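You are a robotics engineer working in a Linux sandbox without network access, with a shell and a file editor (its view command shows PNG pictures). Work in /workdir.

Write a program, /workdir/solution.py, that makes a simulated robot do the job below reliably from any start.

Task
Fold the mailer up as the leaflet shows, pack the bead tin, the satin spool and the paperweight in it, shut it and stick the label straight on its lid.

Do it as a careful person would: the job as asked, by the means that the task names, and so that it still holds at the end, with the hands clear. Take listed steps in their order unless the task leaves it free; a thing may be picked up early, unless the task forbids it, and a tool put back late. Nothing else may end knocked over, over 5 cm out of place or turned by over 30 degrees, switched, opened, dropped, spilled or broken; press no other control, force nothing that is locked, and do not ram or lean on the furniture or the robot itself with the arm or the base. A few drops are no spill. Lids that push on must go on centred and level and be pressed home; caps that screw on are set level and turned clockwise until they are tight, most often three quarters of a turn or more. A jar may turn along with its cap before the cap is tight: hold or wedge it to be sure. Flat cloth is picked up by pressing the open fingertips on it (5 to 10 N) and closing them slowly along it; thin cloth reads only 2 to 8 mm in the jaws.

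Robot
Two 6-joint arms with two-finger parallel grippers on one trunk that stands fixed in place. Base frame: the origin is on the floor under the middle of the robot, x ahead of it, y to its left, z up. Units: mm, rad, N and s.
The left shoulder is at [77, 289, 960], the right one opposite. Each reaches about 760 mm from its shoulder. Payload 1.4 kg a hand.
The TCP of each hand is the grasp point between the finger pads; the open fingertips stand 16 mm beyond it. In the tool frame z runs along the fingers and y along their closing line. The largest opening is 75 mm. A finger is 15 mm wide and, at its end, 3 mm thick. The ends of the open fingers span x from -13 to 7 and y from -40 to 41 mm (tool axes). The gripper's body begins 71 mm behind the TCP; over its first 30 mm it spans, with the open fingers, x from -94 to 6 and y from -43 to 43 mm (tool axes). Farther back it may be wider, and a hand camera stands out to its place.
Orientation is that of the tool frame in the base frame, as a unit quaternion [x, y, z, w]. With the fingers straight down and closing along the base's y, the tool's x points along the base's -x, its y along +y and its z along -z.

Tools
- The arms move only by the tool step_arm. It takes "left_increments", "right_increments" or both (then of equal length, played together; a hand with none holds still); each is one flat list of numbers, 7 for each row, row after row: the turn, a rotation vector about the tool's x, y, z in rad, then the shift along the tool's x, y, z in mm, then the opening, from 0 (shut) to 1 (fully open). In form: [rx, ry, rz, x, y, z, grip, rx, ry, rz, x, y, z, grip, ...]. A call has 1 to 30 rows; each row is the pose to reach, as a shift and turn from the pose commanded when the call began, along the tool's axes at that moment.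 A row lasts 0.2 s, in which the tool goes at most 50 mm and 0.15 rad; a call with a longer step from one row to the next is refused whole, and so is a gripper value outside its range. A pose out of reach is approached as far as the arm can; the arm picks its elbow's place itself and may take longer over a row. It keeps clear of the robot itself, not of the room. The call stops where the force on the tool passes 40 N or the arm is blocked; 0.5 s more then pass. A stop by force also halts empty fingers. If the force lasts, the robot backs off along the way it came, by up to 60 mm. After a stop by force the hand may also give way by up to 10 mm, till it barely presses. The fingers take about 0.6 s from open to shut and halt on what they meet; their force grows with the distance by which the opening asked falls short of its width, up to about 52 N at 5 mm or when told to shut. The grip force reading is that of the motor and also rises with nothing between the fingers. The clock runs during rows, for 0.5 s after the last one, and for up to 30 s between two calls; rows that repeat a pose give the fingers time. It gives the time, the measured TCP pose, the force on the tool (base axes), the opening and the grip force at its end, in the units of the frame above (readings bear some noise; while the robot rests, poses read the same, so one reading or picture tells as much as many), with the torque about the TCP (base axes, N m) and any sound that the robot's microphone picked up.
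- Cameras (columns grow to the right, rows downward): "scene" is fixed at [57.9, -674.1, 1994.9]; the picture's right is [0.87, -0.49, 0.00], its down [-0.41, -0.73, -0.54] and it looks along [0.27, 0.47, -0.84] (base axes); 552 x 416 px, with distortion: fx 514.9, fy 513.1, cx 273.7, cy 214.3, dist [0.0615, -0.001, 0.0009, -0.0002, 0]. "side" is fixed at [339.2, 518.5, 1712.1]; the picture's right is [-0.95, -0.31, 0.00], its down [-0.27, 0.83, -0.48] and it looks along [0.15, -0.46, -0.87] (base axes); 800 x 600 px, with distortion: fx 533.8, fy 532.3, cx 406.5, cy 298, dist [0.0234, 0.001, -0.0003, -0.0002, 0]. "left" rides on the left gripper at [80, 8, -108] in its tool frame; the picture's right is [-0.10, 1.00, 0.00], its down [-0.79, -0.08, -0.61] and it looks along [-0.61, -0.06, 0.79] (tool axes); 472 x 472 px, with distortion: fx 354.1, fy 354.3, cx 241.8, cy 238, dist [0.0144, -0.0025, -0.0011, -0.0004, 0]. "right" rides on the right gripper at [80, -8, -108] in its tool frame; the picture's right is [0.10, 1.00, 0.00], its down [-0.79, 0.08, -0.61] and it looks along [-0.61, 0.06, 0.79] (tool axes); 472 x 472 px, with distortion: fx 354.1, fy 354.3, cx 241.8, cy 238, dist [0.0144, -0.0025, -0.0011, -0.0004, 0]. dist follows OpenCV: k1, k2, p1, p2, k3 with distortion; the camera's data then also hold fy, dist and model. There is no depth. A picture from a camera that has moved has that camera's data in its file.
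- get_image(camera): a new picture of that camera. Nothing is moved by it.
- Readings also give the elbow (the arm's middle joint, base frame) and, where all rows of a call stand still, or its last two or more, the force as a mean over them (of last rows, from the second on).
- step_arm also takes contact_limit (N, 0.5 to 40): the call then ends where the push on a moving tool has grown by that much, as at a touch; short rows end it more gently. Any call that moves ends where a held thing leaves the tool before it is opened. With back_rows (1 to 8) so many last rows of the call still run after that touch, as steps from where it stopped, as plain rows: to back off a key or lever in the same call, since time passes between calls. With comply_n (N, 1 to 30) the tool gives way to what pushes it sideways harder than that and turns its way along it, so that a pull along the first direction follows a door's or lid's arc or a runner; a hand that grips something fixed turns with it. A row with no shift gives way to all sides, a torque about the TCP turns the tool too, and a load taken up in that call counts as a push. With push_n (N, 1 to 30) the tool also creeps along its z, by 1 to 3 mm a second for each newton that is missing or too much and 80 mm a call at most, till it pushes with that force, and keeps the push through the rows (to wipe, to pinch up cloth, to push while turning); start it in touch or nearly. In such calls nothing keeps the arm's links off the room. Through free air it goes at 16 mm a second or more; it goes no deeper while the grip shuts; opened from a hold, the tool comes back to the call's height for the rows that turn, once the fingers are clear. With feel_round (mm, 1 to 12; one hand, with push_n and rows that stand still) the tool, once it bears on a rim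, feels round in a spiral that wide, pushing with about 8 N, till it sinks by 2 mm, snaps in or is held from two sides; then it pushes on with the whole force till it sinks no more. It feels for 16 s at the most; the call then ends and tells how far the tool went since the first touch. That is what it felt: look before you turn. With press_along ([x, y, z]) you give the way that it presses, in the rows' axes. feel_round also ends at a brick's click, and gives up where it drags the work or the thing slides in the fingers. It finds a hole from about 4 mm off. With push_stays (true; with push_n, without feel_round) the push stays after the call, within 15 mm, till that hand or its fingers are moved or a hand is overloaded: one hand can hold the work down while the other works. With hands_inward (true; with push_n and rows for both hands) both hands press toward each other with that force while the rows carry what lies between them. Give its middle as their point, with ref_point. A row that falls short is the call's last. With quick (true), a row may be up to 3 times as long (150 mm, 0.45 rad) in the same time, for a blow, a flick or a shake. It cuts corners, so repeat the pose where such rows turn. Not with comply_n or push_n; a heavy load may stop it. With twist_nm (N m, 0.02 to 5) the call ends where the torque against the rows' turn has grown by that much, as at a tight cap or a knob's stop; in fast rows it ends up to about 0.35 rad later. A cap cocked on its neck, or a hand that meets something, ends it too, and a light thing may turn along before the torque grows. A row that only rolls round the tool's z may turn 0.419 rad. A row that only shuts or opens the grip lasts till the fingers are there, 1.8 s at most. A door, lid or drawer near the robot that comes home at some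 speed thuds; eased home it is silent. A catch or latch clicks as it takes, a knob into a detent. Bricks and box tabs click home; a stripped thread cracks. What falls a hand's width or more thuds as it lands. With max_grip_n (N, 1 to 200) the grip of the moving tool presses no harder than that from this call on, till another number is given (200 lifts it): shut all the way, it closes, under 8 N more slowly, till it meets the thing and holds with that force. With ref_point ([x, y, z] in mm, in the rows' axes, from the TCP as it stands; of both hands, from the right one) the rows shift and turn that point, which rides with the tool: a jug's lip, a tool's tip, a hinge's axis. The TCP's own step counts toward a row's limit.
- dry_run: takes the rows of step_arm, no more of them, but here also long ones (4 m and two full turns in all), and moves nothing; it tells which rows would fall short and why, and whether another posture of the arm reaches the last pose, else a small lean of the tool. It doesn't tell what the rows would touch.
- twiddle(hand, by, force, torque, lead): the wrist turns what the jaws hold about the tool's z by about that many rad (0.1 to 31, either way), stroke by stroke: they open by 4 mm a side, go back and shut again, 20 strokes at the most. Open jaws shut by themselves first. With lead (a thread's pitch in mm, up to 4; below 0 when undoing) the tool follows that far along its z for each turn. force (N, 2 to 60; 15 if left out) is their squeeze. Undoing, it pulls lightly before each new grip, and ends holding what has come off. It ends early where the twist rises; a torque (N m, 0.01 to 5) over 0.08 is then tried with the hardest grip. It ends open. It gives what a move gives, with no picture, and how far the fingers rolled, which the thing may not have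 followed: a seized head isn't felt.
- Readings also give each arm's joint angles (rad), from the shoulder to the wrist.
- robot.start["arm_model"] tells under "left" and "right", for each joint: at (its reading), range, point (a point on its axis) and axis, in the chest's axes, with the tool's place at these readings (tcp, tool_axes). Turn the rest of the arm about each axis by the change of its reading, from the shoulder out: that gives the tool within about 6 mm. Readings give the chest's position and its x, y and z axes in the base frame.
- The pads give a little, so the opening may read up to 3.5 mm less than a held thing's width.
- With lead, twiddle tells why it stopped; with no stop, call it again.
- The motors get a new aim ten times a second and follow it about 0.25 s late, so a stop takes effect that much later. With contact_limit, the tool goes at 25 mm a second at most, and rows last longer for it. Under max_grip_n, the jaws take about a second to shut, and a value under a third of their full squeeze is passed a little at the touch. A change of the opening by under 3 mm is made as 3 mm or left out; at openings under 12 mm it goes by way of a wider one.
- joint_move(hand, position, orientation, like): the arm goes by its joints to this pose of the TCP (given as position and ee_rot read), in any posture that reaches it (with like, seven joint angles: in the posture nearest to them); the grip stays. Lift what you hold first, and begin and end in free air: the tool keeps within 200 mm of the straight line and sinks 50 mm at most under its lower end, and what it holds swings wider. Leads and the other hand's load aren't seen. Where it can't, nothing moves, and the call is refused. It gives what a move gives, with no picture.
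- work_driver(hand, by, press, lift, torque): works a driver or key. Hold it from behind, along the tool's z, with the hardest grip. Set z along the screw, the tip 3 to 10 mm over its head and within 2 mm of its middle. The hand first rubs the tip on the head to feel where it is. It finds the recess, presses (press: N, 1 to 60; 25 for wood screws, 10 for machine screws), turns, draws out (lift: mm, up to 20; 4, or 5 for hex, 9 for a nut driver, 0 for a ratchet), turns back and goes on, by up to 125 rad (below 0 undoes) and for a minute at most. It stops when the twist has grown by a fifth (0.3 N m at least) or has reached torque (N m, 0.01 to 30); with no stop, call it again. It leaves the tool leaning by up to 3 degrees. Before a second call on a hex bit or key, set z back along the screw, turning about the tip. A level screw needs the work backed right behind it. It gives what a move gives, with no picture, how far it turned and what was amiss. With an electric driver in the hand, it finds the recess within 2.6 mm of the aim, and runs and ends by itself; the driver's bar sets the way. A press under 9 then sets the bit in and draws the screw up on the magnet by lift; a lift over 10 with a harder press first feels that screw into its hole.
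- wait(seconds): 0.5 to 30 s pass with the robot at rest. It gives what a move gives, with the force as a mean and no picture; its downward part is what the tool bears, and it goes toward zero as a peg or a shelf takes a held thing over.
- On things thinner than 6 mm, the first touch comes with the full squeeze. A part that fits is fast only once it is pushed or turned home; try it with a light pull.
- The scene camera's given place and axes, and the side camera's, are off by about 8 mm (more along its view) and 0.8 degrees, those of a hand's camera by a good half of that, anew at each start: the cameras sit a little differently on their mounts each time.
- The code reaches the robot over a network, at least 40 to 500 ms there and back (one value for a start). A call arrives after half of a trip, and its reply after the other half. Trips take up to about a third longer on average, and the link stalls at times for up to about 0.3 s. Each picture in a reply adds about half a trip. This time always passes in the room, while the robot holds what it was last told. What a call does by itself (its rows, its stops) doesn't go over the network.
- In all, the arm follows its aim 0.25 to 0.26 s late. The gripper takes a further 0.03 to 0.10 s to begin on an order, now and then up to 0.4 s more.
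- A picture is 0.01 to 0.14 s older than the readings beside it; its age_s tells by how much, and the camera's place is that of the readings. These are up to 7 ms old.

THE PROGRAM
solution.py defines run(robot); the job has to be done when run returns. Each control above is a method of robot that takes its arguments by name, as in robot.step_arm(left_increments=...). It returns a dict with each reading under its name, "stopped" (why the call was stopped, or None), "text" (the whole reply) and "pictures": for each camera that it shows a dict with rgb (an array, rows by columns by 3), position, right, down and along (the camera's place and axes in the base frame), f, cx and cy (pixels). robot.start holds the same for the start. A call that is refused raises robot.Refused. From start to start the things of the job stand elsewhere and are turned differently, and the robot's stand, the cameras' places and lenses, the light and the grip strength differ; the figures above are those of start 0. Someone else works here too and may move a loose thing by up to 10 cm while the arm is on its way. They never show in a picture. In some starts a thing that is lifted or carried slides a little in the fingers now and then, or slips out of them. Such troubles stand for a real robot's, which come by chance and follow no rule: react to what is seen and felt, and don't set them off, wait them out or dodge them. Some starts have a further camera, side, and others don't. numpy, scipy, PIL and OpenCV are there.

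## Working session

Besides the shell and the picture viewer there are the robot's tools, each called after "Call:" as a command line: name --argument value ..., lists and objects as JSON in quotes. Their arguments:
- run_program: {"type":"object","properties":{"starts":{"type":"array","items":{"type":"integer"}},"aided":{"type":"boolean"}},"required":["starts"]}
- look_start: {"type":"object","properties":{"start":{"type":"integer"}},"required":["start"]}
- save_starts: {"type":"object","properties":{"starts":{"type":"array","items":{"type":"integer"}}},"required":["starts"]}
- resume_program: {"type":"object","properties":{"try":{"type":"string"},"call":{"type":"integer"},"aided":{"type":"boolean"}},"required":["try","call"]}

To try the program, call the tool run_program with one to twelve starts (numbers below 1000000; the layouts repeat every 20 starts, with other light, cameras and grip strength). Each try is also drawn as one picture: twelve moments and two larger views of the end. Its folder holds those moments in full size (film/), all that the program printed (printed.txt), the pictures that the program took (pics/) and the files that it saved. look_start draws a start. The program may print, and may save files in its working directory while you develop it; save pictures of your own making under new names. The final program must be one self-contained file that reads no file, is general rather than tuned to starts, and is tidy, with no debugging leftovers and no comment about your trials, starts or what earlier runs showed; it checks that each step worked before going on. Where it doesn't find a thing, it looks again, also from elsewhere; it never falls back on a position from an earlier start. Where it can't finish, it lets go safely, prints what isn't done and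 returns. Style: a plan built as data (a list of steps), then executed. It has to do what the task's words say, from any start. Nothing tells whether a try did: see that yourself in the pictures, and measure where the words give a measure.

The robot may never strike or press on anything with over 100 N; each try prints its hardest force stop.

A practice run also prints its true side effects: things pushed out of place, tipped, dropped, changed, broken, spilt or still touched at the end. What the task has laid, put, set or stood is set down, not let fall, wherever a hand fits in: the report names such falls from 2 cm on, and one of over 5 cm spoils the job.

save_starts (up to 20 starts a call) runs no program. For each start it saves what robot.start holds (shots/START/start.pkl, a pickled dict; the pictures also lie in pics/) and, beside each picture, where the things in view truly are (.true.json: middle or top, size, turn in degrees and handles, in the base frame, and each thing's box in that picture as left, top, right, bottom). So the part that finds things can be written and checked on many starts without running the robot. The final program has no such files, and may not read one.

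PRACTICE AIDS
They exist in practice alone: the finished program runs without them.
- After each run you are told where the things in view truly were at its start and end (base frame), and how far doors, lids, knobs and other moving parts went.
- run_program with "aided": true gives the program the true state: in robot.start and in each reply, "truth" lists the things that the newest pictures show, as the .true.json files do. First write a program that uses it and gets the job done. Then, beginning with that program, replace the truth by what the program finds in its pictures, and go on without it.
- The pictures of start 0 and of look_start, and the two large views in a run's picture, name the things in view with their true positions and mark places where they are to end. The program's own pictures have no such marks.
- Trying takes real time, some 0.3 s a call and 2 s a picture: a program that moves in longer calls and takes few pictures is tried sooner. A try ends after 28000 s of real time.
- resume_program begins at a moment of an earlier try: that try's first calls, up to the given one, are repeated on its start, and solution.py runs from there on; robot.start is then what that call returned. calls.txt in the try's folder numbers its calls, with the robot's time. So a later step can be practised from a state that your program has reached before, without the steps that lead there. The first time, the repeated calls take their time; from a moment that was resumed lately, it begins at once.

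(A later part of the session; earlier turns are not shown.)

Call:
run_program --starts '[97,99,88,92,84,89]' --aided true

```text
start 97: the program ran to its end; ended at 660 s after 285 calls; force stops 0; side effects: none; picture: runs/105_start97/film.png
truly, at the start (base frame, mm): mailer middle [321.0, 126.0, 741.0], turned -75.0 degrees; bead tin middle [302.0, -227.0, 758.0], turned -106.0 degrees; mailer inside top [325.0, 127.0, 743.0], turned -75.0 degrees; satin spool middle [220.0, -194.0, 758.0], turned -106.0 degrees; paperweight middle [388.0, -246.0, 758.0], turned -100.0 degrees; label middle [349.0, 403.0, 815.0], turned -56.0 degrees; mailer right inner wall middle [369.0, -57.0, 741.0], turned to 0.0 degrees (shut 90.0, open 0.0); mailer right wall top middle [360.0, -24.0, 741.0], turned to 0.0 degrees (shut 90.0, open 0.0); mailer right front ear middle [267.0, -1.0, 741.0], turned to -0.0 degrees (shut 90.0, open 0.0); mailer right outer wall middle [352.0, 9.0, 741.0], turned to -0.0 degrees (shut 90.0, open 0.0); order picking board middle [304.0, -222.0, 744.0], turned -106.0 degrees; mailer front wall middle [239.0, 104.0, 741.0], turned to 0.0 degrees (shut 90.0, open 0.0); mailer back wall middle [404.0, 147.0, 741.0], turned to -0.0 degrees (shut 90.0, open 0.0); mailer left outer wall middle [291.0, 242.0, 741.0], turned to -0.0 degrees (shut 90.0, open 0.0); mailer left front ear middle [212.0, 209.0, 741.0], turned to -0.0 degrees (shut 90.0, open 0.0); mailer left back ear middle [375.0, 252.0, 741.0], turned to 0.0 degrees (shut 90.0, open 0.0)
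truly, at the end (base frame, mm): mailer middle [319.0, 67.0, 742.0], turned -109.0 degrees; bead tin middle [302.0, -227.0, 758.0], turned -106.0 degrees; mailer inside top [323.0, 65.0, 743.0], turned -109.0 degrees; satin spool middle [220.0, -194.0, 758.0], turned -106.0 degrees; paperweight middle [388.0, -246.0, 758.0], turned -100.0 degrees; label middle [349.0, 403.0, 815.0], turned -56.0 degrees; mailer left front ear middle [301.0, 188.0, 771.0], turned to -1.8 degrees (shut 90.0, open 0.0); mailer right inner wall middle [258.0, -106.0, 763.0], turned to 1.2 degrees (shut 90.0, open 0.0); mailer right front ear middle [228.0, -17.0, 771.0], turned to -3.3 degrees (shut 90.0, open 0.0); mailer left inner wall middle [379.0, 239.0, 763.0], turned to 1.3 degrees (shut 90.0, open 0.0); mailer right wall top middle [268.0, -79.0, 744.0], turned to 31.8 degrees (shut 90.0, open 0.0); mailer right outer wall middle [279.0, -47.0, 742.0], turned to 0.5 degrees (shut 90.0, open 0.0); label feeder middle [381.0, 424.0, 777.0], turned -56.0 degrees; mailer left wall top middle [370.0, 212.0, 744.0], turned to 31.9 degrees (shut 90.0, open 0.0); order picking board middle [304.0, -222.0, 744.0], turned -106.0 degrees; mailer right back ear middle [362.0, -64.0, 742.0], turned to 0.8 degrees (shut 90.0, open 0.0)
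truly, parts that move: mailer right inner wall turns from 90 (shut) to 0 (open) degrees: 0 at the start, -1 to 12.9 on the way, 1.2 at the end; mailer right wall top turns from 90 (shut) to 0 (open) degrees: 0 at the start, -1.3 to 67.8 on the way, 31.8 at the end; mailer right front ear turns from 90 (shut) to 0 (open) degrees: -0 at the start, -18 to 48.5 on the way, -3.3 at the end; mailer right outer wall turns from 90 (shut) to 0 (open) degrees: -0 at the start, -4.9 to 2.8 on the way, 0.5 at the end; mailer front wall turns from 90 (shut) to 0 (open) degrees: 0 at the start, 0 to 143.6 on the way, 85.6 at the end; mailer back wall turns from 90 (shut) to 0 (open) degrees: -0 at the start, -0.1 to 1.5 on the way, -0.1 at the end; mailer left outer wall turns from 90 (shut) to 0 (open) degrees: -0 at the start, -2.7 to 2.7 on the way, 0.7 at the end; mailer left front ear turns from 90 (shut) to 0 (open) degrees: -0 at the start, -15 to -0 on the way, -1.8 at the end
END

start 99: the program ran to its end; ended at 291 s after 150 calls; force stops 0; side effects: none; picture: runs/105_start99/film.png
truly, at the start (base frame, mm): mailer middle [303.0, 193.0, 741.0], turned -57.0 degrees; bead tin middle [375.0, -124.0, 758.0], turned -83.0 degrees; mailer inside top [307.0, 195.0, 743.0], turned -57.0 degrees; satin spool middle [287.0, -126.0, 758.0], turned -83.0 degrees; paperweight middle [462.0, -109.0, 758.0], turned -77.0 degrees; label middle [299.0, 531.0, 815.0], turned -95.0 degrees; mailer back wall middle [375.0, 240.0, 741.0], turned to -0.0 degrees (shut 90.0, open 0.0); mailer left back ear middle [314.0, 330.0, 741.0], turned to 0.0 degrees (shut 90.0, open 0.0); mailer lid middle [445.0, 286.0, 741.0], turned to -0.0 degrees (shut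 90.0, open 0.0); mailer left outer wall middle [238.0, 293.0, 741.0], turned to -0.0 degrees (shut 90.0, open 0.0); mailer left lid wing middle [390.0, 369.0, 741.0], turned to 0.0 degrees (shut 90.0, open 0.0); mailer left wall top middle [219.0, 322.0, 741.0], turned to 0.0 degrees (shut 90.0, open 0.0); mailer right back ear middle [433.0, 148.0, 741.0], turned to 0.0 degrees (shut 90.0, open 0.0); mailer front wall middle [232.0, 146.0, 741.0], turned to 0.0 degrees (shut 90.0, open 0.0); mailer right lid wing middle [500.0, 202.0, 741.0], turned to 0.0 degrees (shut 90.0, open 0.0); mailer left inner wall middle [200.0, 351.0, 741.0], turned to 0.0 degrees (shut 90.0, open 0.0)
truly, at the end (base frame, mm): mailer middle [312.0, 228.0, 741.0], turned -112.0 degrees; bead tin middle [375.0, -124.0, 758.0], turned -83.0 degrees; mailer inside top [315.0, 227.0, 743.0], turned -112.0 degrees; satin spool middle [287.0, -126.0, 758.0], turned -83.0 degrees; paperweight middle [462.0, -109.0, 758.0], turned -77.0 degrees; label middle [299.0, 531.0, 815.0], turned -95.0 degrees; mailer left front ear middle [274.0, 360.0, 742.0], turned to 0.0 degrees (shut 90.0, open 0.0); label feeder middle [337.0, 528.0, 777.0], turned -95.0 degrees; mailer left wall top middle [370.0, 372.0, 742.0], turned to 0.3 degrees (shut 90.0, open 0.0); mailer left outer wall middle [357.0, 339.0, 741.0], turned to 0.0 degrees (shut 90.0, open 0.0); mailer left inner wall middle [383.0, 403.0, 742.0], turned to -0.0 degrees (shut 90.0, open 0.0); mailer front wall middle [233.0, 260.0, 742.0], turned to 0.1 degrees (shut 90.0, open 0.0); mailer right inner wall middle [241.0, 53.0, 742.0], turned to 0.1 degrees (shut 90.0, open 0.0); mailer right wall top middle [254.0, 84.0, 742.0], turned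 to 0.0 degrees (shut 90.0, open 0.0); mailer right outer wall middle [267.0, 117.0, 742.0], turned to 0.0 degrees (shut 90.0, open 0.0); mailer right back ear middle [349.0, 96.0, 742.0], turned to 0.0 degrees (shut 90.0, open 0.0)
truly, parts that move: mailer back wall turns from 90 (shut) to 0 (open) degrees: -0 at the start, -0 to -0 on the way, 0 at the end; mailer left back ear turns from 90 (shut) to 0 (open) degrees: 0 at the start, 0 to 0 on the way, 0 at the end; mailer lid turns from 90 (shut) to 0 (open) degrees: -0 at the start, -0 to -0 on the way, -0 at the end; mailer left outer wall turns from 90 (shut) to 0 (open) degrees: -0 at the start, -0 to -0 on the way, 0 at the end; mailer left lid wing turns from 90 (shut) to 0 (open) degrees: 0 at the start, 0 to 0 on the way, 0 at the end; mailer left wall top turns from 90 (shut) to 0 (open) degrees: 0 at the start, 0 to 0.3 on the way, 0.3 at the end; mailer right back ear turns from 90 (shut) to 0 (open) degrees: 0 at the start, 0 to 0 on the way, 0 at the end; mailer front wall turns from 90 (shut) to 0 (open) degrees: 0 at the start, 0 to 0.1 on the way, 0.1 at the end
start the front wall: the hands have no room for it
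start the front wall: the hands have no room for it
start the front wall: the hands have no room for it
start the front wall: the hands have no room for it
start the front wall: the hands have no room for it
EXC

start 88: the program ran to its end; ended at 1024 s after 427 calls; force stops 0; side effects: none; picture: runs/105_start88/film.png
truly, at the start (base frame, mm): mailer middle [362.0, 151.0, 741.0], turned -53.0 degrees; bead tin middle [358.0, -192.0, 758.0], turned -102.0 degrees; mailer inside top [365.0, 154.0, 743.0], turned -53.0 degrees; satin spool middle [274.0, -165.0, 758.0], turned -102.0 degrees; paperweight middle [445.0, -206.0, 758.0], turned -96.0 degrees; label middle [279.0, 497.0, 815.0], turned -116.0 degrees; mailer right front ear middle [361.0, 14.0, 741.0], turned to -0.0 degrees (shut 90.0, open 0.0); mailer left front ear middle [229.0, 187.0, 741.0], turned to -0.0 degrees (shut 90.0, open 0.0); mailer front wall middle [294.0, 100.0, 741.0], turned to 0.0 degrees (shut 90.0, open 0.0); mailer left outer wall middle [289.0, 247.0, 741.0], turned to -0.0 degrees (shut 90.0, open 0.0); order picking board middle [359.0, -187.0, 744.0], turned -102.0 degrees; mailer left wall top middle [268.0, 275.0, 741.0], turned to 0.0 degrees (shut 90.0, open 0.0); mailer left back ear middle [363.0, 289.0, 741.0], turned to 0.0 degrees (shut 90.0, open 0.0); mailer back wall middle [430.0, 203.0, 741.0], turned to -0.0 degrees (shut 90.0, open 0.0); mailer left inner wall middle [247.0, 302.0, 741.0], turned to 0.0 degrees (shut 90.0, open 0.0); mailer right outer wall middle [435.0, 56.0, 741.0], turned to -0.0 degrees (shut 90.0, open 0.0)
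truly, at the end (base frame, mm): mailer middle [333.0, 150.0, 742.0], turned -104.0 degrees; bead tin middle [358.0, -192.0, 758.0], turned -102.0 degrees; mailer inside top [337.0, 149.0, 743.0], turned -104.0 degrees; satin spool middle [274.0, -165.0, 758.0], turned -102.0 degrees; paperweight middle [445.0, -206.0, 758.0], turned -96.0 degrees; label middle [279.0, 497.0, 815.0], turned -116.0 degrees; mailer left front ear middle [304.0, 269.0, 771.0], turned to -1.1 degrees (shut 90.0, open 0.0); mailer left inner wall middle [377.0, 327.0, 764.0], turned to 1.3 degrees (shut 90.0, open 0.0); label feeder middle [313.0, 480.0, 777.0], turned -116.0 degrees; mailer right inner wall middle [289.0, -27.0, 763.0], turned to 1.3 degrees (shut 90.0, open 0.0); mailer front wall middle [278.0, 164.0, 773.0], turned to 85.4 degrees (shut 90.0, open 0.0); mailer left wall top middle [370.0, 300.0, 744.0], turned to 33.0 degrees (shut 90.0, open 0.0); mailer right front ear middle [251.0, 58.0, 771.0], turned to -2.5 degrees (shut 90.0, open 0.0); mailer left outer wall middle [362.0, 267.0, 742.0], turned to 0.5 degrees (shut 90.0, open 0.0); mailer right wall top middle [296.0, 0.0, 744.0], turned to 31.3 degrees (shut 90.0, open 0.0); mailer right outer wall middle [305.0, 34.0, 742.0], turned to 0.6 degrees (shut 90.0, open 0.0)
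truly, parts that move: mailer right front ear turns from 90 (shut) to 0 (open) degrees: -0 at the start, -16.3 to 45.2 on the way, -2.5 at the end; mailer left front ear turns from 90 (shut) to 0 (open) degrees: -0 at the start, -14.2 to 0.1 on the way, -1.1 at the end; mailer front wall turns from 90 (shut) to 0 (open) degrees: 0 at the start, -0.2 to 143.2 on the way, 85.4 at the end; mailer left outer wall turns from 90 (shut) to 0 (open) degrees: -0 at the start, -2.8 to 2.6 on the way, 0.5 at the end; mailer left wall top turns from 90 (shut) to 0 (open) degrees: 0 at the start, -1 to 70.2 on the way, 33 at the end; mailer left back ear turns from 90 (shut) to 0 (open) degrees: 0 at the start, 0 to 0.7 on the way, 0.7 at the end; mailer back wall turns from 90 (shut) to 0 (open) degrees: -0 at the start, -0.1 to 1.7 on the way, -0.1 at the end; mailer left inner wall turns from 90 (shut) to 0 (open) degrees: 0 at the start, -0.7 to 11.8 on the way, 1.3 at the end
start the front wall: the hands have no room for it
END

start 92: the program ran to its end; ended at 608 s after 232 calls; force stops 0; side effects: none; picture: runs/105_start92/film.png
truly, at the start (base frame, mm): mailer middle [449.0, 78.0, 741.0], turned -121.0 degrees; bead tin middle [457.0, -239.0, 758.0], turned 65.0 degrees; mailer inside top [452.0, 76.0, 743.0], turned -121.0 degrees; satin spool middle [533.0, -285.0, 758.0], turned 65.0 degrees; paperweight middle [375.0, -207.0, 758.0], turned 71.0 degrees; label middle [375.0, 423.0, 815.0], turned -80.0 degrees; mailer front wall middle [376.0, 121.0, 741.0], turned to 0.0 degrees (shut 90.0, open 0.0); mailer left front ear middle [432.0, 214.0, 741.0], turned to -0.0 degrees (shut 90.0, open 0.0); mailer left outer wall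 middle [510.0, 181.0, 741.0], turned to -0.0 degrees (shut 90.0, open 0.0); mailer right front ear middle [321.0, 27.0, 741.0], turned to -0.0 degrees (shut 90.0, open 0.0); mailer left wall top middle [528.0, 211.0, 741.0], turned to 0.0 degrees (shut 90.0, open 0.0); mailer left inner wall middle [545.0, 240.0, 741.0], turned to 0.0 degrees (shut 90.0, open 0.0); mailer right outer wall middle [388.0, -26.0, 741.0], turned to -0.0 degrees (shut 90.0, open 0.0); label feeder middle [412.0, 430.0, 777.0], turned -80.0 degrees; mailer back wall middle [523.0, 34.0, 741.0], turned to -0.0 degrees (shut 90.0, open 0.0); mailer left back ear middle [577.0, 128.0, 741.0], turned to 0.0 degrees (shut 90.0, open 0.0)
truly, at the end (base frame, mm): mailer middle [368.0, 67.0, 742.0], turned -115.0 degrees; bead tin middle [455.0, -241.0, 758.0], turned 66.0 degrees; mailer inside top [371.0, 65.0, 743.0], turned -115.0 degrees; satin spool middle [532.0, -285.0, 758.0], turned 66.0 degrees; paperweight middle [373.0, -210.0, 758.0], turned 72.0 degrees; label middle [375.0, 423.0, 815.0], turned -80.0 degrees; mailer left front ear middle [355.0, 191.0, 772.0], turned to -22.6 degrees (shut 90.0, open 0.0); mailer right inner wall middle [291.0, -101.0, 760.0], turned to 2.5 degrees (shut 90.0, open 0.0); mailer right front ear middle [263.0, -1.0, 772.0], turned to -32.2 degrees (shut 90.0, open 0.0); mailer right wall top middle [303.0, -73.0, 743.0], turned to 26.3 degrees (shut 90.0, open 0.0); mailer right outer wall middle [318.0, -42.0, 742.0], turned to 0.3 degrees (shut 90.0, open 0.0); mailer front wall middle [318.0, 90.0, 773.0], turned to 89.7 degrees (shut 90.0, open 0.0); label feeder middle [412.0, 430.0, 777.0], turned -80.0 degrees; mailer left inner wall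 middle [445.0, 235.0, 759.0], turned to 2.2 degrees (shut 90.0, open 0.0); mailer right back ear middle [399.0, -67.0, 742.0], turned to 0.5 degrees (shut 90.0, open 0.0); mailer left wall top middle [432.0, 207.0, 743.0], turned to 24.5 degrees (shut 90.0, open 0.0)
truly, parts that move: mailer front wall turns from 90 (shut) to 0 (open) degrees: 0 at the start, 0 to 156.9 on the way, 89.7 at the end; mailer left front ear turns from 90 (shut) to 0 (open) degrees: -0 at the start, -60.2 to 63.5 on the way, -22.6 at the end; mailer left outer wall turns from 90 (shut) to 0 (open) degrees: -0 at the start, -3 to 10.6 on the way, 0.2 at the end; mailer right front ear turns from 90 (shut) to 0 (open) degrees: -0 at the start, -59.6 to -0 on the way, -32.2 at the end; mailer left wall top turns from 90 (shut) to 0 (open) degrees: 0 at the start, -1 to 54.2 on the way, 24.5 at the end; mailer left inner wall turns from 90 (shut) to 0 (open) degrees: 0 at the start, -0.7 to 13 on the way, 2.2 at the end; mailer right outer wall turns from 90 (shut) to 0 (open) degrees: -0 at the start, -5.2 to 11.8 on the way, 0.3 at the end; mailer back wall turns from 90 (shut) to 0 (open) degrees: -0 at the start, -0.5 to 1.3 on the way, -0.1 at the end
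END

start 84: the program ran to its end; ended at 536 s after 233 calls; force stops 0; side effects: none; picture: runs/105_start84/film.png
truly, at the start (base frame, mm): mailer middle [371.0, 108.0, 742.0], turned -102.0 degrees; bead tin middle [391.0, -178.0, 758.0], turned -76.0 degrees; mailer inside top [375.0, 108.0, 743.0], turned -102.0 degrees; satin spool middle [303.0, -190.0, 758.0], turned -76.0 degrees; paperweight middle [475.0, -152.0, 758.0], turned -70.0 degrees; label middle [368.0, 478.0, 815.0], turned -97.0 degrees; mailer front wall middle [288.0, 126.0, 742.0], turned to -0.0 degrees (shut 90.0, open 0.0); mailer left front ear middle [312.0, 232.0, 742.0], turned to -0.0 degrees (shut 90.0, open 0.0); mailer left outer wall middle [397.0, 226.0, 742.0], turned to -0.0 degrees (shut 90.0, open 0.0); mailer right front ear middle [267.0, 20.0, 742.0], turned to -0.0 degrees (shut 90.0, open 0.0); mailer left wall top middle [404.0, 260.0, 742.0], turned to 0.0 degrees (shut 90.0, open 0.0); mailer left inner wall middle [411.0, 293.0, 742.0], turned to 0.0 degrees (shut 90.0, open 0.0); mailer right outer wall middle [346.0, -9.0, 742.0], turned to 0.0 degrees (shut 90.0, open 0.0); mailer back wall middle [455.0, 91.0, 741.0], turned to 0.1 degrees (shut 90.0, open 0.0); mailer left back ear middle [476.0, 197.0, 742.0], turned to 0.0 degrees (shut 90.0, open 0.0); mailer right wall top middle [339.0, -43.0, 742.0], turned to -0.0 degrees (shut 90.0, open 0.0)
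truly, at the end (base frame, mm): mailer middle [349.0, 111.0, 742.0], turned -78.0 degrees; bead tin middle [390.0, -178.0, 758.0], turned -76.0 degrees; mailer inside top [353.0, 112.0, 743.0], turned -78.0 degrees; satin spool middle [303.0, -190.0, 758.0], turned -76.0 degrees; paperweight middle [475.0, -152.0, 758.0], turned -70.0 degrees; label middle [368.0, 478.0, 815.0], turned -97.0 degrees; mailer left front ear middle [268.0, 205.0, 771.0], turned to -9.0 degrees (shut 90.0, open 0.0); mailer left inner wall middle [311.0, 292.0, 760.0], turned to 1.9 degrees (shut 90.0, open 0.0); mailer left wall top middle [317.0, 262.0, 743.0], turned to 26.6 degrees (shut 90.0, open 0.0); mailer left outer wall middle [324.0, 229.0, 742.0], turned to 0.3 degrees (shut 90.0, open 0.0); mailer right front ear middle [305.0, -7.0, 771.0], turned to -25.4 degrees (shut 90.0, open 0.0); mailer front wall middle [294.0, 100.0, 773.0], turned to 85.9 degrees (shut 90.0, open 0.0); mailer right inner wall middle [386.0, -69.0, 762.0], turned to 3.9 degrees (shut 90.0, open 0.0); mailer left back ear middle [409.0, 235.0, 742.0], turned to 0.9 degrees (shut 90.0, open 0.0); label feeder middle [406.0, 473.0, 777.0], turned -97.0 degrees; mailer right wall top middle [380.0, -40.0, 744.0], turned to 27.8 degrees (shut 90.0, open 0.0)
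truly, parts that move: mailer front wall turns from 90 (shut) to 0 (open) degrees: -0 at the start, -0 to 153.7 on the way, 85.9 at the end; mailer left front ear turns from 90 (shut) to 0 (open) degrees: -0 at the start, -50.1 to 70.6 on the way, -9 at the end; mailer left outer wall turns from 90 (shut) to 0 (open) degrees: -0 at the start, -4.5 to 8.3 on the way, 0.3 at the end; mailer right front ear turns from 90 (shut) to 0 (open) degrees: -0 at the start, -48.9 to 0.1 on the way, -25.4 at the end; mailer left wall top turns from 90 (shut) to 0 (open) degrees: 0 at the start, -1.2 to 58 on the way, 26.6 at the end; mailer left inner wall turns from 90 (shut) to 0 (open) degrees: 0 at the start, -0.9 to 12.8 on the way, 1.9 at the end; mailer right outer wall turns from 90 (shut) to 0 (open) degrees: 0 at the start, -3.9 to 10.1 on the way, 0.5 at the end; mailer back wall turns from 90 (shut) to 0 (open) degrees: 0.1 at the start, -0.5 to 1.1 on the way, -0.2 at the end
END

start 89: the program ran to its end; ended at 559 s after 233 calls; force stops 0; side effects: none; picture: runs/105_start89/film.png
truly, at the start (base frame, mm): mailer middle [413.0, 211.0, 741.0], turned -97.0 degrees; bead tin middle [463.0, -108.0, 758.0], turned -90.0 degrees; mailer inside top [417.0, 210.0, 743.0], turned -97.0 degrees; satin spool middle [375.0, -98.0, 758.0], turned -90.0 degrees; paperweight middle [551.0, -104.0, 758.0], turned -84.0 degrees; label middle [430.0, 530.0, 815.0], turned -120.0 degrees; mailer front wall middle [328.0, 222.0, 741.0], turned to 0.0 degrees (shut 90.0, open 0.0); mailer left front ear middle [343.0, 329.0, 741.0], turned to -0.0 degrees (shut 90.0, open 0.0); mailer right front ear middle [315.0, 114.0, 741.0], turned to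 -0.0 degrees (shut 90.0, open 0.0); mailer left outer wall middle [428.0, 330.0, 741.0], turned to -0.0 degrees (shut 90.0, open 0.0); mailer right outer wall middle [397.0, 92.0, 741.0], turned to -0.0 degrees (shut 90.0, open 0.0); mailer left wall top middle [433.0, 364.0, 741.0], turned to 0.0 degrees (shut 90.0, open 0.0); mailer back wall middle [498.0, 200.0, 741.0], turned to -0.0 degrees (shut 90.0, open 0.0); mailer right wall top middle [393.0, 57.0, 741.0], turned to 0.0 degrees (shut 90.0, open 0.0); mailer left inner wall middle [437.0, 398.0, 741.0], turned to 0.0 degrees (shut 90.0, open 0.0); mailer left back ear middle [510.0, 308.0, 741.0], turned to 0.0 degrees (shut 90.0, open 0.0)
truly, at the end (base frame, mm): mailer middle [413.0, 183.0, 742.0], turned -72.0 degrees; bead tin middle [463.0, -108.0, 758.0], turned -90.0 degrees; mailer inside top [417.0, 184.0, 743.0], turned -72.0 degrees; satin spool middle [375.0, -98.0, 758.0], turned -90.0 degrees; paperweight middle [551.0, -104.0, 758.0], turned -84.0 degrees; label middle [430.0, 530.0, 815.0], turned -120.0 degrees; mailer left front ear middle [324.0, 269.0, 771.0], turned to -5.4 degrees (shut 90.0, open 0.0); mailer left inner wall middle [356.0, 363.0, 742.0], turned to 0.0 degrees (shut 90.0, open 0.0); mailer left wall top middle [366.0, 331.0, 742.0], turned to -0.1 degrees (shut 90.0, open 0.0); mailer left outer wall middle [377.0, 297.0, 742.0], turned to 0.2 degrees (shut 90.0, open 0.0); mailer right front ear middle [387.0, 61.0, 771.0], turned to -11.7 degrees (shut 90.0, open 0.0); label feeder middle [463.0, 510.0, 777.0], turned -120.0 degrees; mailer front wall middle [359.0, 166.0, 773.0], turned to 85.9 degrees (shut 90.0, open 0.0); mailer left back ear middle [460.0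, 312.0, 742.0], turned to 0.5 degrees (shut 90.0, open 0.0); mailer right inner wall middle [468.0, 8.0, 761.0], turned to 1.2 degrees (shut 90.0, open 0.0); mailer right wall top middle [459.0, 36.0, 744.0], turned to 29.2 degrees (shut 90.0, open 0.0)
truly, parts that move: mailer front wall turns from 90 (shut) to 0 (open) degrees: 0 at the start, 0 to 147.4 on the way, 85.9 at the end; mailer left front ear turns from 90 (shut) to 0 (open) degrees: -0 at the start, -27.9 to 76.3 on the way, -5.4 at the end; mailer right front ear turns from 90 (shut) to 0 (open) degrees: -0 at the start, -25.8 to -0 on the way, -11.7 at the end; mailer left outer wall turns from 90 (shut) to 0 (open) degrees: -0 at the start, -12.2 to 1 on the way, 0.2 at the end; mailer right outer wall turns from 90 (shut) to 0 (open) degrees: -0 at the start, -3.9 to 12.1 on the way, 0.5 at the end; mailer left wall top turns from 90 (shut) to 0 (open) degrees: 0 at the start, -5.4 to 1.2 on the way, -0.1 at the end; mailer back wall turns from 90 (shut) to 0 (open) degrees: -0 at the start, -0.5 to 1.4 on the way, -0.1 at the end; mailer right wall top turns from 90 (shut) to 0 (open) degrees: 0 at the start, -1 to 61.8 on the way, 29.2 at the end
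END
```

```bash
cd /workdir && cat sum.sh lg.sh; for s in 97 99 88 92 84 89; do echo "=== $s"; grep -E "^(\S+ +)?(##|!!|STOP)|##|!!|STOP" runs/105_start$s/log.txt | cut -c1-150; done
```

```text
#!/bin/bash
# sum.sh run : one line a step
cd /workdir; for d in $(ls -d runs/$1* 2>/dev/null || echo $1); do echo "== $d"; python3 - $d <<'P'
import sys,re
out=[];cur=None
for l in open(sys.argv[1]+'/log.txt'):
    l=l.rstrip()
    if l.startswith('##'):
        cur=[re.sub(r' call ','@',l[3:]).replace('the ','').replace('fold in ','').replace(' 0@','@'),[], '']; out.append(cur); prev=globals().get('st',{})
    elif cur is None: continue
    elif l.startswith('  option'): cur[1].append('c'+l.split()[-1].split('.')[0])
    elif l.startswith(' shift'): cur[1].append(l.split()[-2][:2].upper())
    elif 'heard' in l: cur[1].append('<'+l.split('heard:')[1].split("'")[0].strip()[:30]+'>')
    elif l.startswith(('!!','STOP','   travel','END','Traceback','  seen')) or 'Error' in l: cur[1].append(re.sub(r' +',' ',l.strip()).replace('seen ','')[:110])
    elif l.startswith('  state'):
        st=dict((k,int(v.rstrip('?'))) for k,v in (w.split('=') for w in l.split()[1:]))
        cur[2]=' '.join(f'{k}={st.get(k,0)}' for k in {**prev,**st} if abs(st.get(k,0)-prev.get(k,0))>2)
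print('; '.join(f"{a} {' '.join(b)} > {c}" for a,b,c in out[int(__import__('os').environ.get('F',1)):]))
P
done
#!/bin/bash
# lg.sh rundir pattern [lines] : the log of one step
cd /workdir; d=$(ls -d runs/$1* | head -1); awk -v p="$2" '/^##/{on=($0~p)} on' $d/log.txt | grep -vE "call [0-9]+ \[.stops so far[^]]*\] None" | sed -E "s/np.float64//g; s/([0-9]\.[0-9])[0-9]{4,}/\1/g; s/,74[0-9] (-?[0-9]+) t0/ \1/; s/ op0.0//; s/\[ +/[/g; s/  +/ /g" | grep -vE "${X:-^ (look|lag|slide)}" | cut -c1-${W:-190} | head -${3:-40}
=== 97
## find the things 0 call 0
## start the front wall 0 call 88
## start the front wall 1 call 137
## lift the front wall 0 call 161
## crease the right side 0 call 206
## crease the left side 0 call 249
=== 99
## find the things 0 call 0
## start the front wall 0 call 86
!!  start the front wall the hands have no room for it
## start the front wall 1 call 130
!!  start the front wall the hands have no room for it
## start the front wall 2 call 135
!!  start the front wall the hands have no room for it
## start the front wall 3 call 140
!!  start the front wall the hands have no room for it
## start the front wall 4 call 145
!!  start the front wall the hands have no room for it
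=== 88
## find the things 0 call 0
## start the front wall 0 call 86
## start the front wall 1 call 135
## start the front wall 2 call 163
## start the front wall 3 call 210
!!  start the front wall the hands have no room for it
## start the front wall 4 call 254
## lift the front wall 0 call 303
## crease the right side 0 call 366
## crease the left side 0 call 407
=== 92
## find the things 0 call 0
## start the front wall 0 call 87
## lift the front wall 0 call 136
## crease the right side 0 call 157
## crease the left side 0 call 198
=== 84
## find the things 0 call 0
## start the front wall 0 call 85
## lift the front wall 0 call 134
## crease the right side 0 call 159
## crease the left side 0 call 199
=== 89
## find the things 0 call 0
## start the front wall 0 call 87
## lift the front wall 0 call 136
## crease the right side 0 call 158
## crease the left side 0 call 179
## crease the left side 1 call 213
STOP could not crease the left side
```

```bash
cd /workdir && cut -c1-260 runs/105_start99/log.txt | head -90
```

```text
## find the things 0 call 0
  option None None 0
 blank scene 0.71 0.68 [288. 198. 740.] 32
 blank side 0.71 0.9 [288. 198. 740.] 32
 off [-15.   5.   0.] -1.0
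left 10 0.45 [ 0.3  0.3  0.2  0.2 -0.1  0.6  0.2 -1.3  0.   1.5  0.9 -1.1 -0.1 -0.8 -0.4 -0.2  0.4  0.4  0.7 -0.9  0.2 -0. ]
  off aim right [ -2.1  16.3 -31.8  13.1   1.6  -5.2]
  off aim right [ -0.4  -1.   16.2 -12.8   0.4   1.8]
  off aim right [  0.1 -25.4  50.4 -30.9   1.    3.3]
right 10 0.42 [-0.3  1.  -0.2  0.4 -0.3  0.5  0.7 -0.  -1.5  1.5  1.1  0.7  0.7 -1.  -0.5 -0.2  0.2  0.6  0.3 -1.8 -0.3 -0.1]
  item satin spool 0.72 ('err', array([1.5, 2.7]), np.float64(-6.0))
  item bead tin 0.32 ('err', array([1.5, 2.2]), np.float64(-6.0))
  item paperweight 0.33 ('err', array([-1.7,  0.7]), np.float64(-12.0))
  feeder 0.4 [348.  522.  777.5]
  best_key 0.5 left [171.2 263.3 199.1] [-0.8  0.5 -0.2  0.5  0.8  0.   0.1 -0.1 -1. ]
  solid label 0.76 [291.2 536.1 815. ] -6.4 ('err', array([1.3, 0.1]), np.float64(-0.4))
 survey edge [132. 234. 740.] 0 foot [620. 278. 740.] -14 board [ 354.7 -114.   740. ] -176
  state 
  look 1 call 86 box [288.1 198. ] 32 cpu 10 42:50
## start the front wall 0 call 86
   pin right [-10.    0.    5.2] 60.0 [-0.8  0.4  0.5] [-0.4  0.2 -0.9] twist 0.92 (23, 'front wall')
  stroke ['left front ear', 'right front ear', 'front wall'] (np.float64(-16.72252366237639), 4) (np.float64(-16.72252366237639), 'feeder') [(-17, 'feeder', 4), (-17, 'feeder', 12), (-17, 'feeder', 20), (-17, 'feeder', 28), (-25, 'feeder', 2), (-25, 'feeder', 
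  option [300. 230.] -25 125.9
   pin right [-10.  -20.    3.8] 60.0 [-0.9  0.2  0.3] [-0.2  0.1 -1. ] twist 1.09 (28, 'front wall')
  stroke ['left front ear', 'right front ear', 'front wall'] (np.float64(-17.66388191913117), 28) (np.float64(-17.66388191913117), 'stand') [(-18, 'stand', 28), (-19, 'stand', 4), (-21, 'feeder', 12), (-23, 'stand', 20), (-25, 'feeder', 2), (-25, 'feeder', 18)
  option [285. 220.] -25 137.7
  stroke ['left front ear', 'right front ear', 'front wall'] (-inf,) () [(-28, 'stand', 12), (-31, 'stand', 26), (-31, 'stand', 28), (-34, 'feeder', 10), (-48, 'stand', 0), (-50, 'stand', 2)]
  option [330. 250.] 0 inf
  stroke ['left front ear', 'right front ear', 'front wall'] (-inf,) () [(-95, 'trunk', 14), (-95, 'trunk', 30), (-100, 'reach', 0), (-100, 'reach', 1), (-100, 'reach', 2), (-100, 'reach', 3)]
  option [310. 200.] 25 inf
 shift [300. 230.] -25 slide 0
  state 
  look 2 call 105 box [288.4 233.7] -14 cpu 25 43:50
 shift [300. 230.] -25 slide 8
   travel right 3 trunk 5
  state 
  look 3 call 125 box [297.  232.7] -23 cpu 30 44:21
   pin right [-10.    0.    5.2] 60.0 [-0.8  0.4  0.5] [-0.4  0.2 -0.9] twist 0.92 (23, 'front wall')
  stroke ['left front ear', 'right front ear', 'front wall'] (np.float64(-13.028595001149242), 28) (np.float64(-13.028595001149242), 'feeder') [(-13, 'feeder', 28), (-13, 'feeder', 4), (-16, 'stand', 20), (-21, 'feeder', 12), (-25, 'feeder', 2), (-25, 'feeder'
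!!  start the front wall the hands have no room for it
  state 
  look 4 call 130 box [297.1 232.6] -23 cpu 36 44:33
## start the front wall 1 call 130
   pin right [-10.   -0.    5.2] 60.0 [-0.8  0.4  0.5] [-0.4  0.2 -0.9] twist 0.92 (23, 'front wall')
  stroke ['left front ear', 'right front ear', 'front wall'] (np.float64(-12.963004334848662), 28) (np.float64(-12.963004334848662), 'feeder') [(-13, 'feeder', 28), (-13, 'feeder', 4), (-17, 'stand', 20), (-21, 'feeder', 12), (-25, 'feeder', 2), (-25, 'feeder'
  option [300. 230.] -25 85.0
  stroke ['left front ear', 'right front ear', 'front wall'] (-inf,) () [(-28, 'stand', 12), (-31, 'stand', 26), (-31, 'stand', 28), (-34, 'feeder', 10), (-48, 'stand', 0), (-50, 'stand', 2)]
  option [330. 250.] 0 inf
  stroke ['left front ear', 'right front ear', 'front wall'] (-inf,) () [(-86, 'trunk', 30), (-90, 'trunk', 14), (-95, 'stand', 8), (-95, 'stand', 24), (-100, 'reach', 0), (-100, 'reach', 1)]
  option [310. 230.] 25 inf
!!  start the front wall the hands have no room for it
  state 
  look 5 call 135 box [297.  232.7] -23 cpu 47 44:50
## start the front wall 2 call 135
   pin right [-10.    0.    5.2] 60.0 [-0.8  0.4  0.5] [-0.4  0.2 -0.9] twist 0.92 (23, 'front wall')
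  stroke ['left front ear', 'right front ear', 'front wall'] (np.float64(-13.053876119194726), 28) (np.float64(-13.053876119194726), 'feeder') [(-13, 'feeder', 28), (-13, 'feeder', 4), (-16, 'stand', 20), (-21, 'feeder', 12), (-25, 'feeder', 2), (-25, 'feeder'
  option [285. 220.] -25 85.9
  stroke ['left front ear', 'right front ear', 'front wall'] (-inf,) () [(-28, 'stand', 12), (-31, 'stand', 26), (-31, 'stand', 28), (-34, 'feeder', 10), (-48, 'stand', 0), (-50, 'stand', 2)]
  option [330. 250.] 0 inf
  stroke ['left front ear', 'right front ear', 'front wall'] (-inf,) () [(-86, 'trunk', 30), (-90, 'trunk', 14), (-95, 'stand', 8), (-95, 'stand', 24), (-100, 'reach', 0), (-100, 'reach', 1)]
  option [310. 230.] 25 inf
!!  start the front wall the hands have no room for it
  state 
  look 6 call 140 box [297.1 232.7] -23 cpu 58 45:18
## start the front wall 3 call 140
   pin right [-10.    0.    5.2] 60.0 [-0.8  0.4  0.5] [-0.4  0.2 -0.9] twist 0.92 (23, 'front wall')
  stroke ['left front ear', 'right front ear', 'front wall'] (np.float64(-13.055824116096218), 28) (np.float64(-13.055824116096218), 'feeder') [(-13, 'feeder', 28), (-13, 'feeder', 4), (-16, 'stand', 20), (-21, 'feeder', 12), (-25, 'feeder', 2), (-25, 'feeder'
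  option [285. 220.] -25 85.9
  stroke ['left front ear', 'right front ear', 'front wall'] (-inf,) () [(-28, 'stand', 12), (-31, 'stand', 26), (-31, 'stand', 28), (-34, 'feeder', 10), (-48, 'stand', 0), (-50, 'stand', 2)]
  option [330. 250.] 0 inf
  stroke ['left front ear', 'right front ear', 'front wall'] (-inf,) () [(-86, 'trunk', 30), (-90, 'trunk', 14), (-95, 'stand', 8), (-95, 'stand', 24), (-100, 'reach', 0), (-100, 'reach', 1)]
  option [310. 230.] 25 inf
!!  start the front wall the hands have no room for it
  state 
  look 7 call 145 box [297.2 232.7] -23 cpu 68 45:36
## start the front wall 4 call 145
  stroke ['left front ear', 'right front ear', 'front wall'] (-inf,) () [(-28, 'stand', 12), (-31, 'stand', 26), (-31, 'stand', 28), (-34, 'feeder', 10), (-48, 'stand', 0), (-50, 'stand', 2)]
  option [330. 250.] 0 inf
  stroke ['left front ear', 'right front ear', 'front wall'] (-inf,) () [(-86, 'trunk', 30), (-90, 'trunk', 14), (-95, 'stand', 8), (-95, 'stand', 24), (-100, 'reach', 0), (-100, 'reach', 1)]
  option [310. 230.] 25 inf
   pin right [-10.    0.    5.2] 60.0 [-0.8  0.4  0.5] [-0.4  0.2 -0.9] twist 0.92 (23, 'front wall')
  stroke ['left front ear', 'right front ear', 'front wall'] (np.float64(-13.07040886194902), 28) (np.float64(-13.07040886194902), 'feeder') [(-13, 'feeder', 28), (-13, 'feeder', 4), (-16, 'stand', 20), (-21, 'feeder', 12), (-25, 'feeder', 2), (-25, 'feeder', 
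  option [300. 230.] -25 86.0
!!  start the front wall the hands have no room for it
  state 
  look 8 call 150 box [297.1 232.8] -23 cpu 78 45:52
Traceback (most recent call last):
  File "solution.py", line 2354, in run
    experiment(j)
    ~~~~~~~~~~^^^
```

```bash
cd /workdir && for s in 89; do echo "=== $s"; ./lg.sh 105_start$s 'crease' 110; done
```

```text
=== 89
## crease the right side 0 call 158
 pin left [-58.3 18. 41.9] 22 [0. 1. 0.] [0.1 0. -1. ] twist 0.0 (51, 'right front ear')
 stroke ['right inner wall'] ((6.4), 2) ((6.4), 'board') [(6, 'board', 2), (2, 'stand', 1), (-8, 'stand', 0)]
 option [376.3 205.4] -26 9.5
162 pin l at[-56.6 17.5 41.1] err[1.7 -0.5 -0.7] felt[-0.7 -0. -6.9] op2.5 | M397,202 -25 fw=83.5
164 tipped l at[-49.7 18.7 62.5] err[-1.3 0.7 -0. ] felt[-0.1 -0.2 1. ] op2.5 | M398,202,758 -25 t5 fw=89.7 bw=1.3
165 beside r at[12.5 -215.5 7.5] err[0.5 -0.1 0.7] felt[0. 0.2 -0.3] op23.9 | M398,202,758 -25 t5 Row=-3.9 Rwt=-1.0
166 under r at[13.6 -209.1 6.2] err[2.1 -3.8 -0. ] felt[-0.4 3.4 -1.4] op24.2 | M398,203,757 -25 t5 
167 caught r at[13.5 -209. 6.1] err[2. -3.7 -0.1] felt[-0.4 3.3 -1.3] op24.2 | M397,204 -25 fw=84.3 Row=1.2 bw=-0.0 Rwt=0.0
168 [84] r at[12.9 -157.2 63. ] err[0.9 -11.7 -6.3] felt[-0.3 4.7 -2. ] op24.2 | M397,205 -25 Row=8.1 Rwt=50.0 Riw=11.1
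169 [84] r at[12.9 -143.1 69.9] err[1.5 -5.8 -3.8] felt[-0.2 3.1 -0.9] op24.2 | M397,205 -25 Row=12.1 Rwt=61.8
170 off | M397,205 -25 Row=0.7 Rwt=29.5 Riw=1.3
 state fw=82 Lfe=-6 Rfe=-11 Rwt=17 Riw=17
## crease the left side 0 call 179
 stroke ['left inner wall'] (-inf,) () [(-100, 'reach', 0), (-100, 'reach', 1), (-100, 'reach', 2)]
 option [376.2 208. ] -25 inf
 pin right [-56.9 -15.2 42.4] 22 [0. -1. -0.3] [0.1 0.3 -1. ] twist 0.0 (49, 'front wall')
 stroke ['left inner wall'] ((-14.5), 2) ((-14.5), 'feeder') [(-15, 'feeder', 2), (-17, 'feeder', 0), (-19, 'feeder', 1)]
 option [375. 190.] -10 101.4
 pin right [-56.9 -15.2 42.4] 22 [0. -1. -0.3] [0.1 0.3 -1. ] twist 0.0 (49, 'front wall')
 stroke ['left inner wall'] ((-9.1), 0) ((-9.1), 'feeder') [(-9, 'feeder', 0), (-9, 'feeder', 1), (-9, 'feeder', 2)]
 option [380. 190.] 12 52.7
 pin right [-56.9 -15.2 42.4] 22 [0. -1. -0.3] [0.1 0.3 -1. ] twist 0.0 (49, 'front wall')
 stroke ['left inner wall'] ((-1.7), 2) ((-1.7), 'feeder') [(-2, 'feeder', 2), (-9, 'feeder', 0), (-9, 'feeder', 1)]
 option [385. 190.] 18 18.8
 pin right [-56.9 -32.2 42.4] 22 [0. -1. -0.3] [0.1 0.3 -1. ] twist 0.0 (36, 'right front ear')
 stroke ['left inner wall'] ((-18.4), 1) ((-18.4), 'feeder') [(-18, 'feeder', 1), (-19, 'feeder', 2), (-100, 'reach', 0)]
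 option [360. 200.] -20 147.5
 best_key 0.0 left [-56.9 -0. 42. ] [0. 1. 0. 1. -0. 0.1 0.1 0. -1. ]
 shift [385. 190.] 18 drag 0
184 pinched l at[-57.1 0.3 41.6] err[-0.4 0.2 -1.2] felt[-0.1 -0.1 0.7] op2.5 | M396,205 -25 fw=85.8
185 dragged l at[-25.1 -50.9 42.8] err[0.6 0.5 0. ] felt[0.1 0. -0.1] op2.5 | M406,187,742 18 t1 
 off aim right [-1.4 11.2 -14. 9.2 -3.6 3.1]
 state fw=85 Lfe=-6 Rfe=-12 Rwt=16 Riw=16
 pin right [-56.9 2.8 42.4] 22 [0. -1. -0.3] [0.1 0.3 -1. ] twist 0.0 (49, 'front wall')
 stroke ['left inner wall'] ((-3.2), 2) ((-3.2), 'feeder') [(-3, 'feeder', 2), (-9, 'feeder', 0), (-9, 'feeder', 1)]
197 pin r at[-53.8 3.6 44.9] err[3.1 0.8 2.6] felt[-0.3 -0.2 -8.3] op2.5 | M412,189 19 
199 tipped r at[-48.3 3. 68.4] err[-0.5 0.7 5.8] felt[0.6 0.7 -1.7] op2.5 | M410,192,763 18 t7 Low=-1.4 Lwt=0.2
200 beside l at[-12.9 216.7 7.1] err[-0.9 1.3 0.2] felt[0.2 -0.2 -0.2] op24.2 | M410,190,760 18 t6 Low=-10.9 Lwt=-4.9 Liw=-4.1
201 under l at[-12.7 204.8 6.8] err[-1.6 0.7 0.2] felt[0.2 -2.7 -0.8] op24.5 | M409,186,757 18 t5 fw=87.5 Low=-8.9
202 caught l at[-11.9 204.6 6.7] err[-0.8 0.5 0.1] felt[0.1 -2.6 -0.4] op24.5 | M411,184 18 fw=86.2 Low=1.0 Lwt=0.2 Liw=0.0
203 [84] l at[-13.7 138.1 70.7] err[-1.7 -7.4 1.4] felt[0. 0. -1.] op24.2 | M411,184 18 Low=0.1
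204 off | M411,184 18 
 state fw=85 Lfe=-5 Rfe=-12 Rwt=16 Riw=16
## crease the left side 1 call 213
 pin right [-56.9 2.8 42.4] 22 [0. -1. -0.3] [0.1 0.3 -1. ] twist 0.0 (49, 'front wall')
 stroke ['left inner wall'] ((-4.7), 2) ((-4.7), 'feeder') [(-5, 'feeder', 2), (-9, 'feeder', 0), (-9, 'feeder', 1)]
 option [389.3 189.5] 18 28.4
 pin right [-56.9 -32.2 42.4] 22 [0. -1. -0.3] [0.1 0.3 -1. ] twist 0.0 (37, 'right front ear')
 stroke ['left inner wall'] ((-17.8), 2) ((-17.8), 'feeder') [(-18, 'feeder', 2), (-100, 'reach', 0), (-100, 'reach', 1)]
 option [380. 190.] -20 139.7
 pin right [-56.9 -15.2 42.4] 22 [0. -1. -0.3] [0.1 0.3 -1. ] twist 0.0 (49, 'front wall')
 stroke ['left inner wall'] ((-14.5), 2) ((-14.5), 'feeder') [(-15, 'feeder', 2), (-17, 'feeder', 0), (-19, 'feeder', 1)]
 option [375. 190.] -10 101.4
 stroke ['left inner wall'] (-inf,) () [(-100, 'reach', 0), (-100, 'reach', 1), (-100, 'reach', 2)]
 option [385. 190.] -20 inf
 stroke ['left inner wall'] (-inf,) () [(-100, 'reach', 0), (-100, 'reach', 1), (-100, 'reach', 2)]
 option [370. 200.] -24 inf
 pin right [-56.9 -32.2 42.4] 22 [0. -1. -0.3] [0.1 0.3 -1. ] twist 0.0 (37, 'right front ear')
 stroke ['left inner wall'] ((-18.4), 1) ((-18.4), 'feeder') [(-18, 'feeder', 1), (-19, 'feeder', 2), (-100, 'reach', 0)]
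 option [360. 200.] -20 147.5
217 pin r at[-54.8 4.1 42.8] err[2.1 1.3 0.4] felt[-0. -0.2 -8.3] op2.5 | M413,187 18 Rbe=1.1
219 tipped r at[-49. 2.5 66. ] err[-1.2 0.2 3.4] felt[-0.1 0. 0.3] op2.5 | M413,190,763 18 t7 Low=-1.0
220 beside l at[-13.2 216.5 7.3] err[-1.2 1. 0.5] felt[0.2 -0.1 0.2] op24.2 | M413,188,763 17 t7 fw=85.1 Low=-12.0 Lwt=-5.4 Liw=-4.5
221 under l at[-12.7 205.6 6.8] err[-1.8 1.2 0.4] felt[0.3 -2.8 -0.9] op24.2 | M411,185,761 17 t5 fw=87.4 Lwt=-3.9 Liw=-2.8
222 caught l at[-11.1 205.6 6.5] err[-0.3 1.2 0.2] felt[-0. -2.6 -0.3] op24.2 | M413,183 18 fw=86.0 Low=0.9 Lwt=0.3 Liw=0.1
223 [84] l at[-14.4 138.4 70.4] err[-2.4 -7.1 1.1] felt[0.1 -0. -0.9] op24.2 | M413,183 17 
224 off | M413,183 17 
 state fw=85 Lfe=-5 Rfe=-12 Rwt=17 Riw=16
STOP could not crease the left side
```

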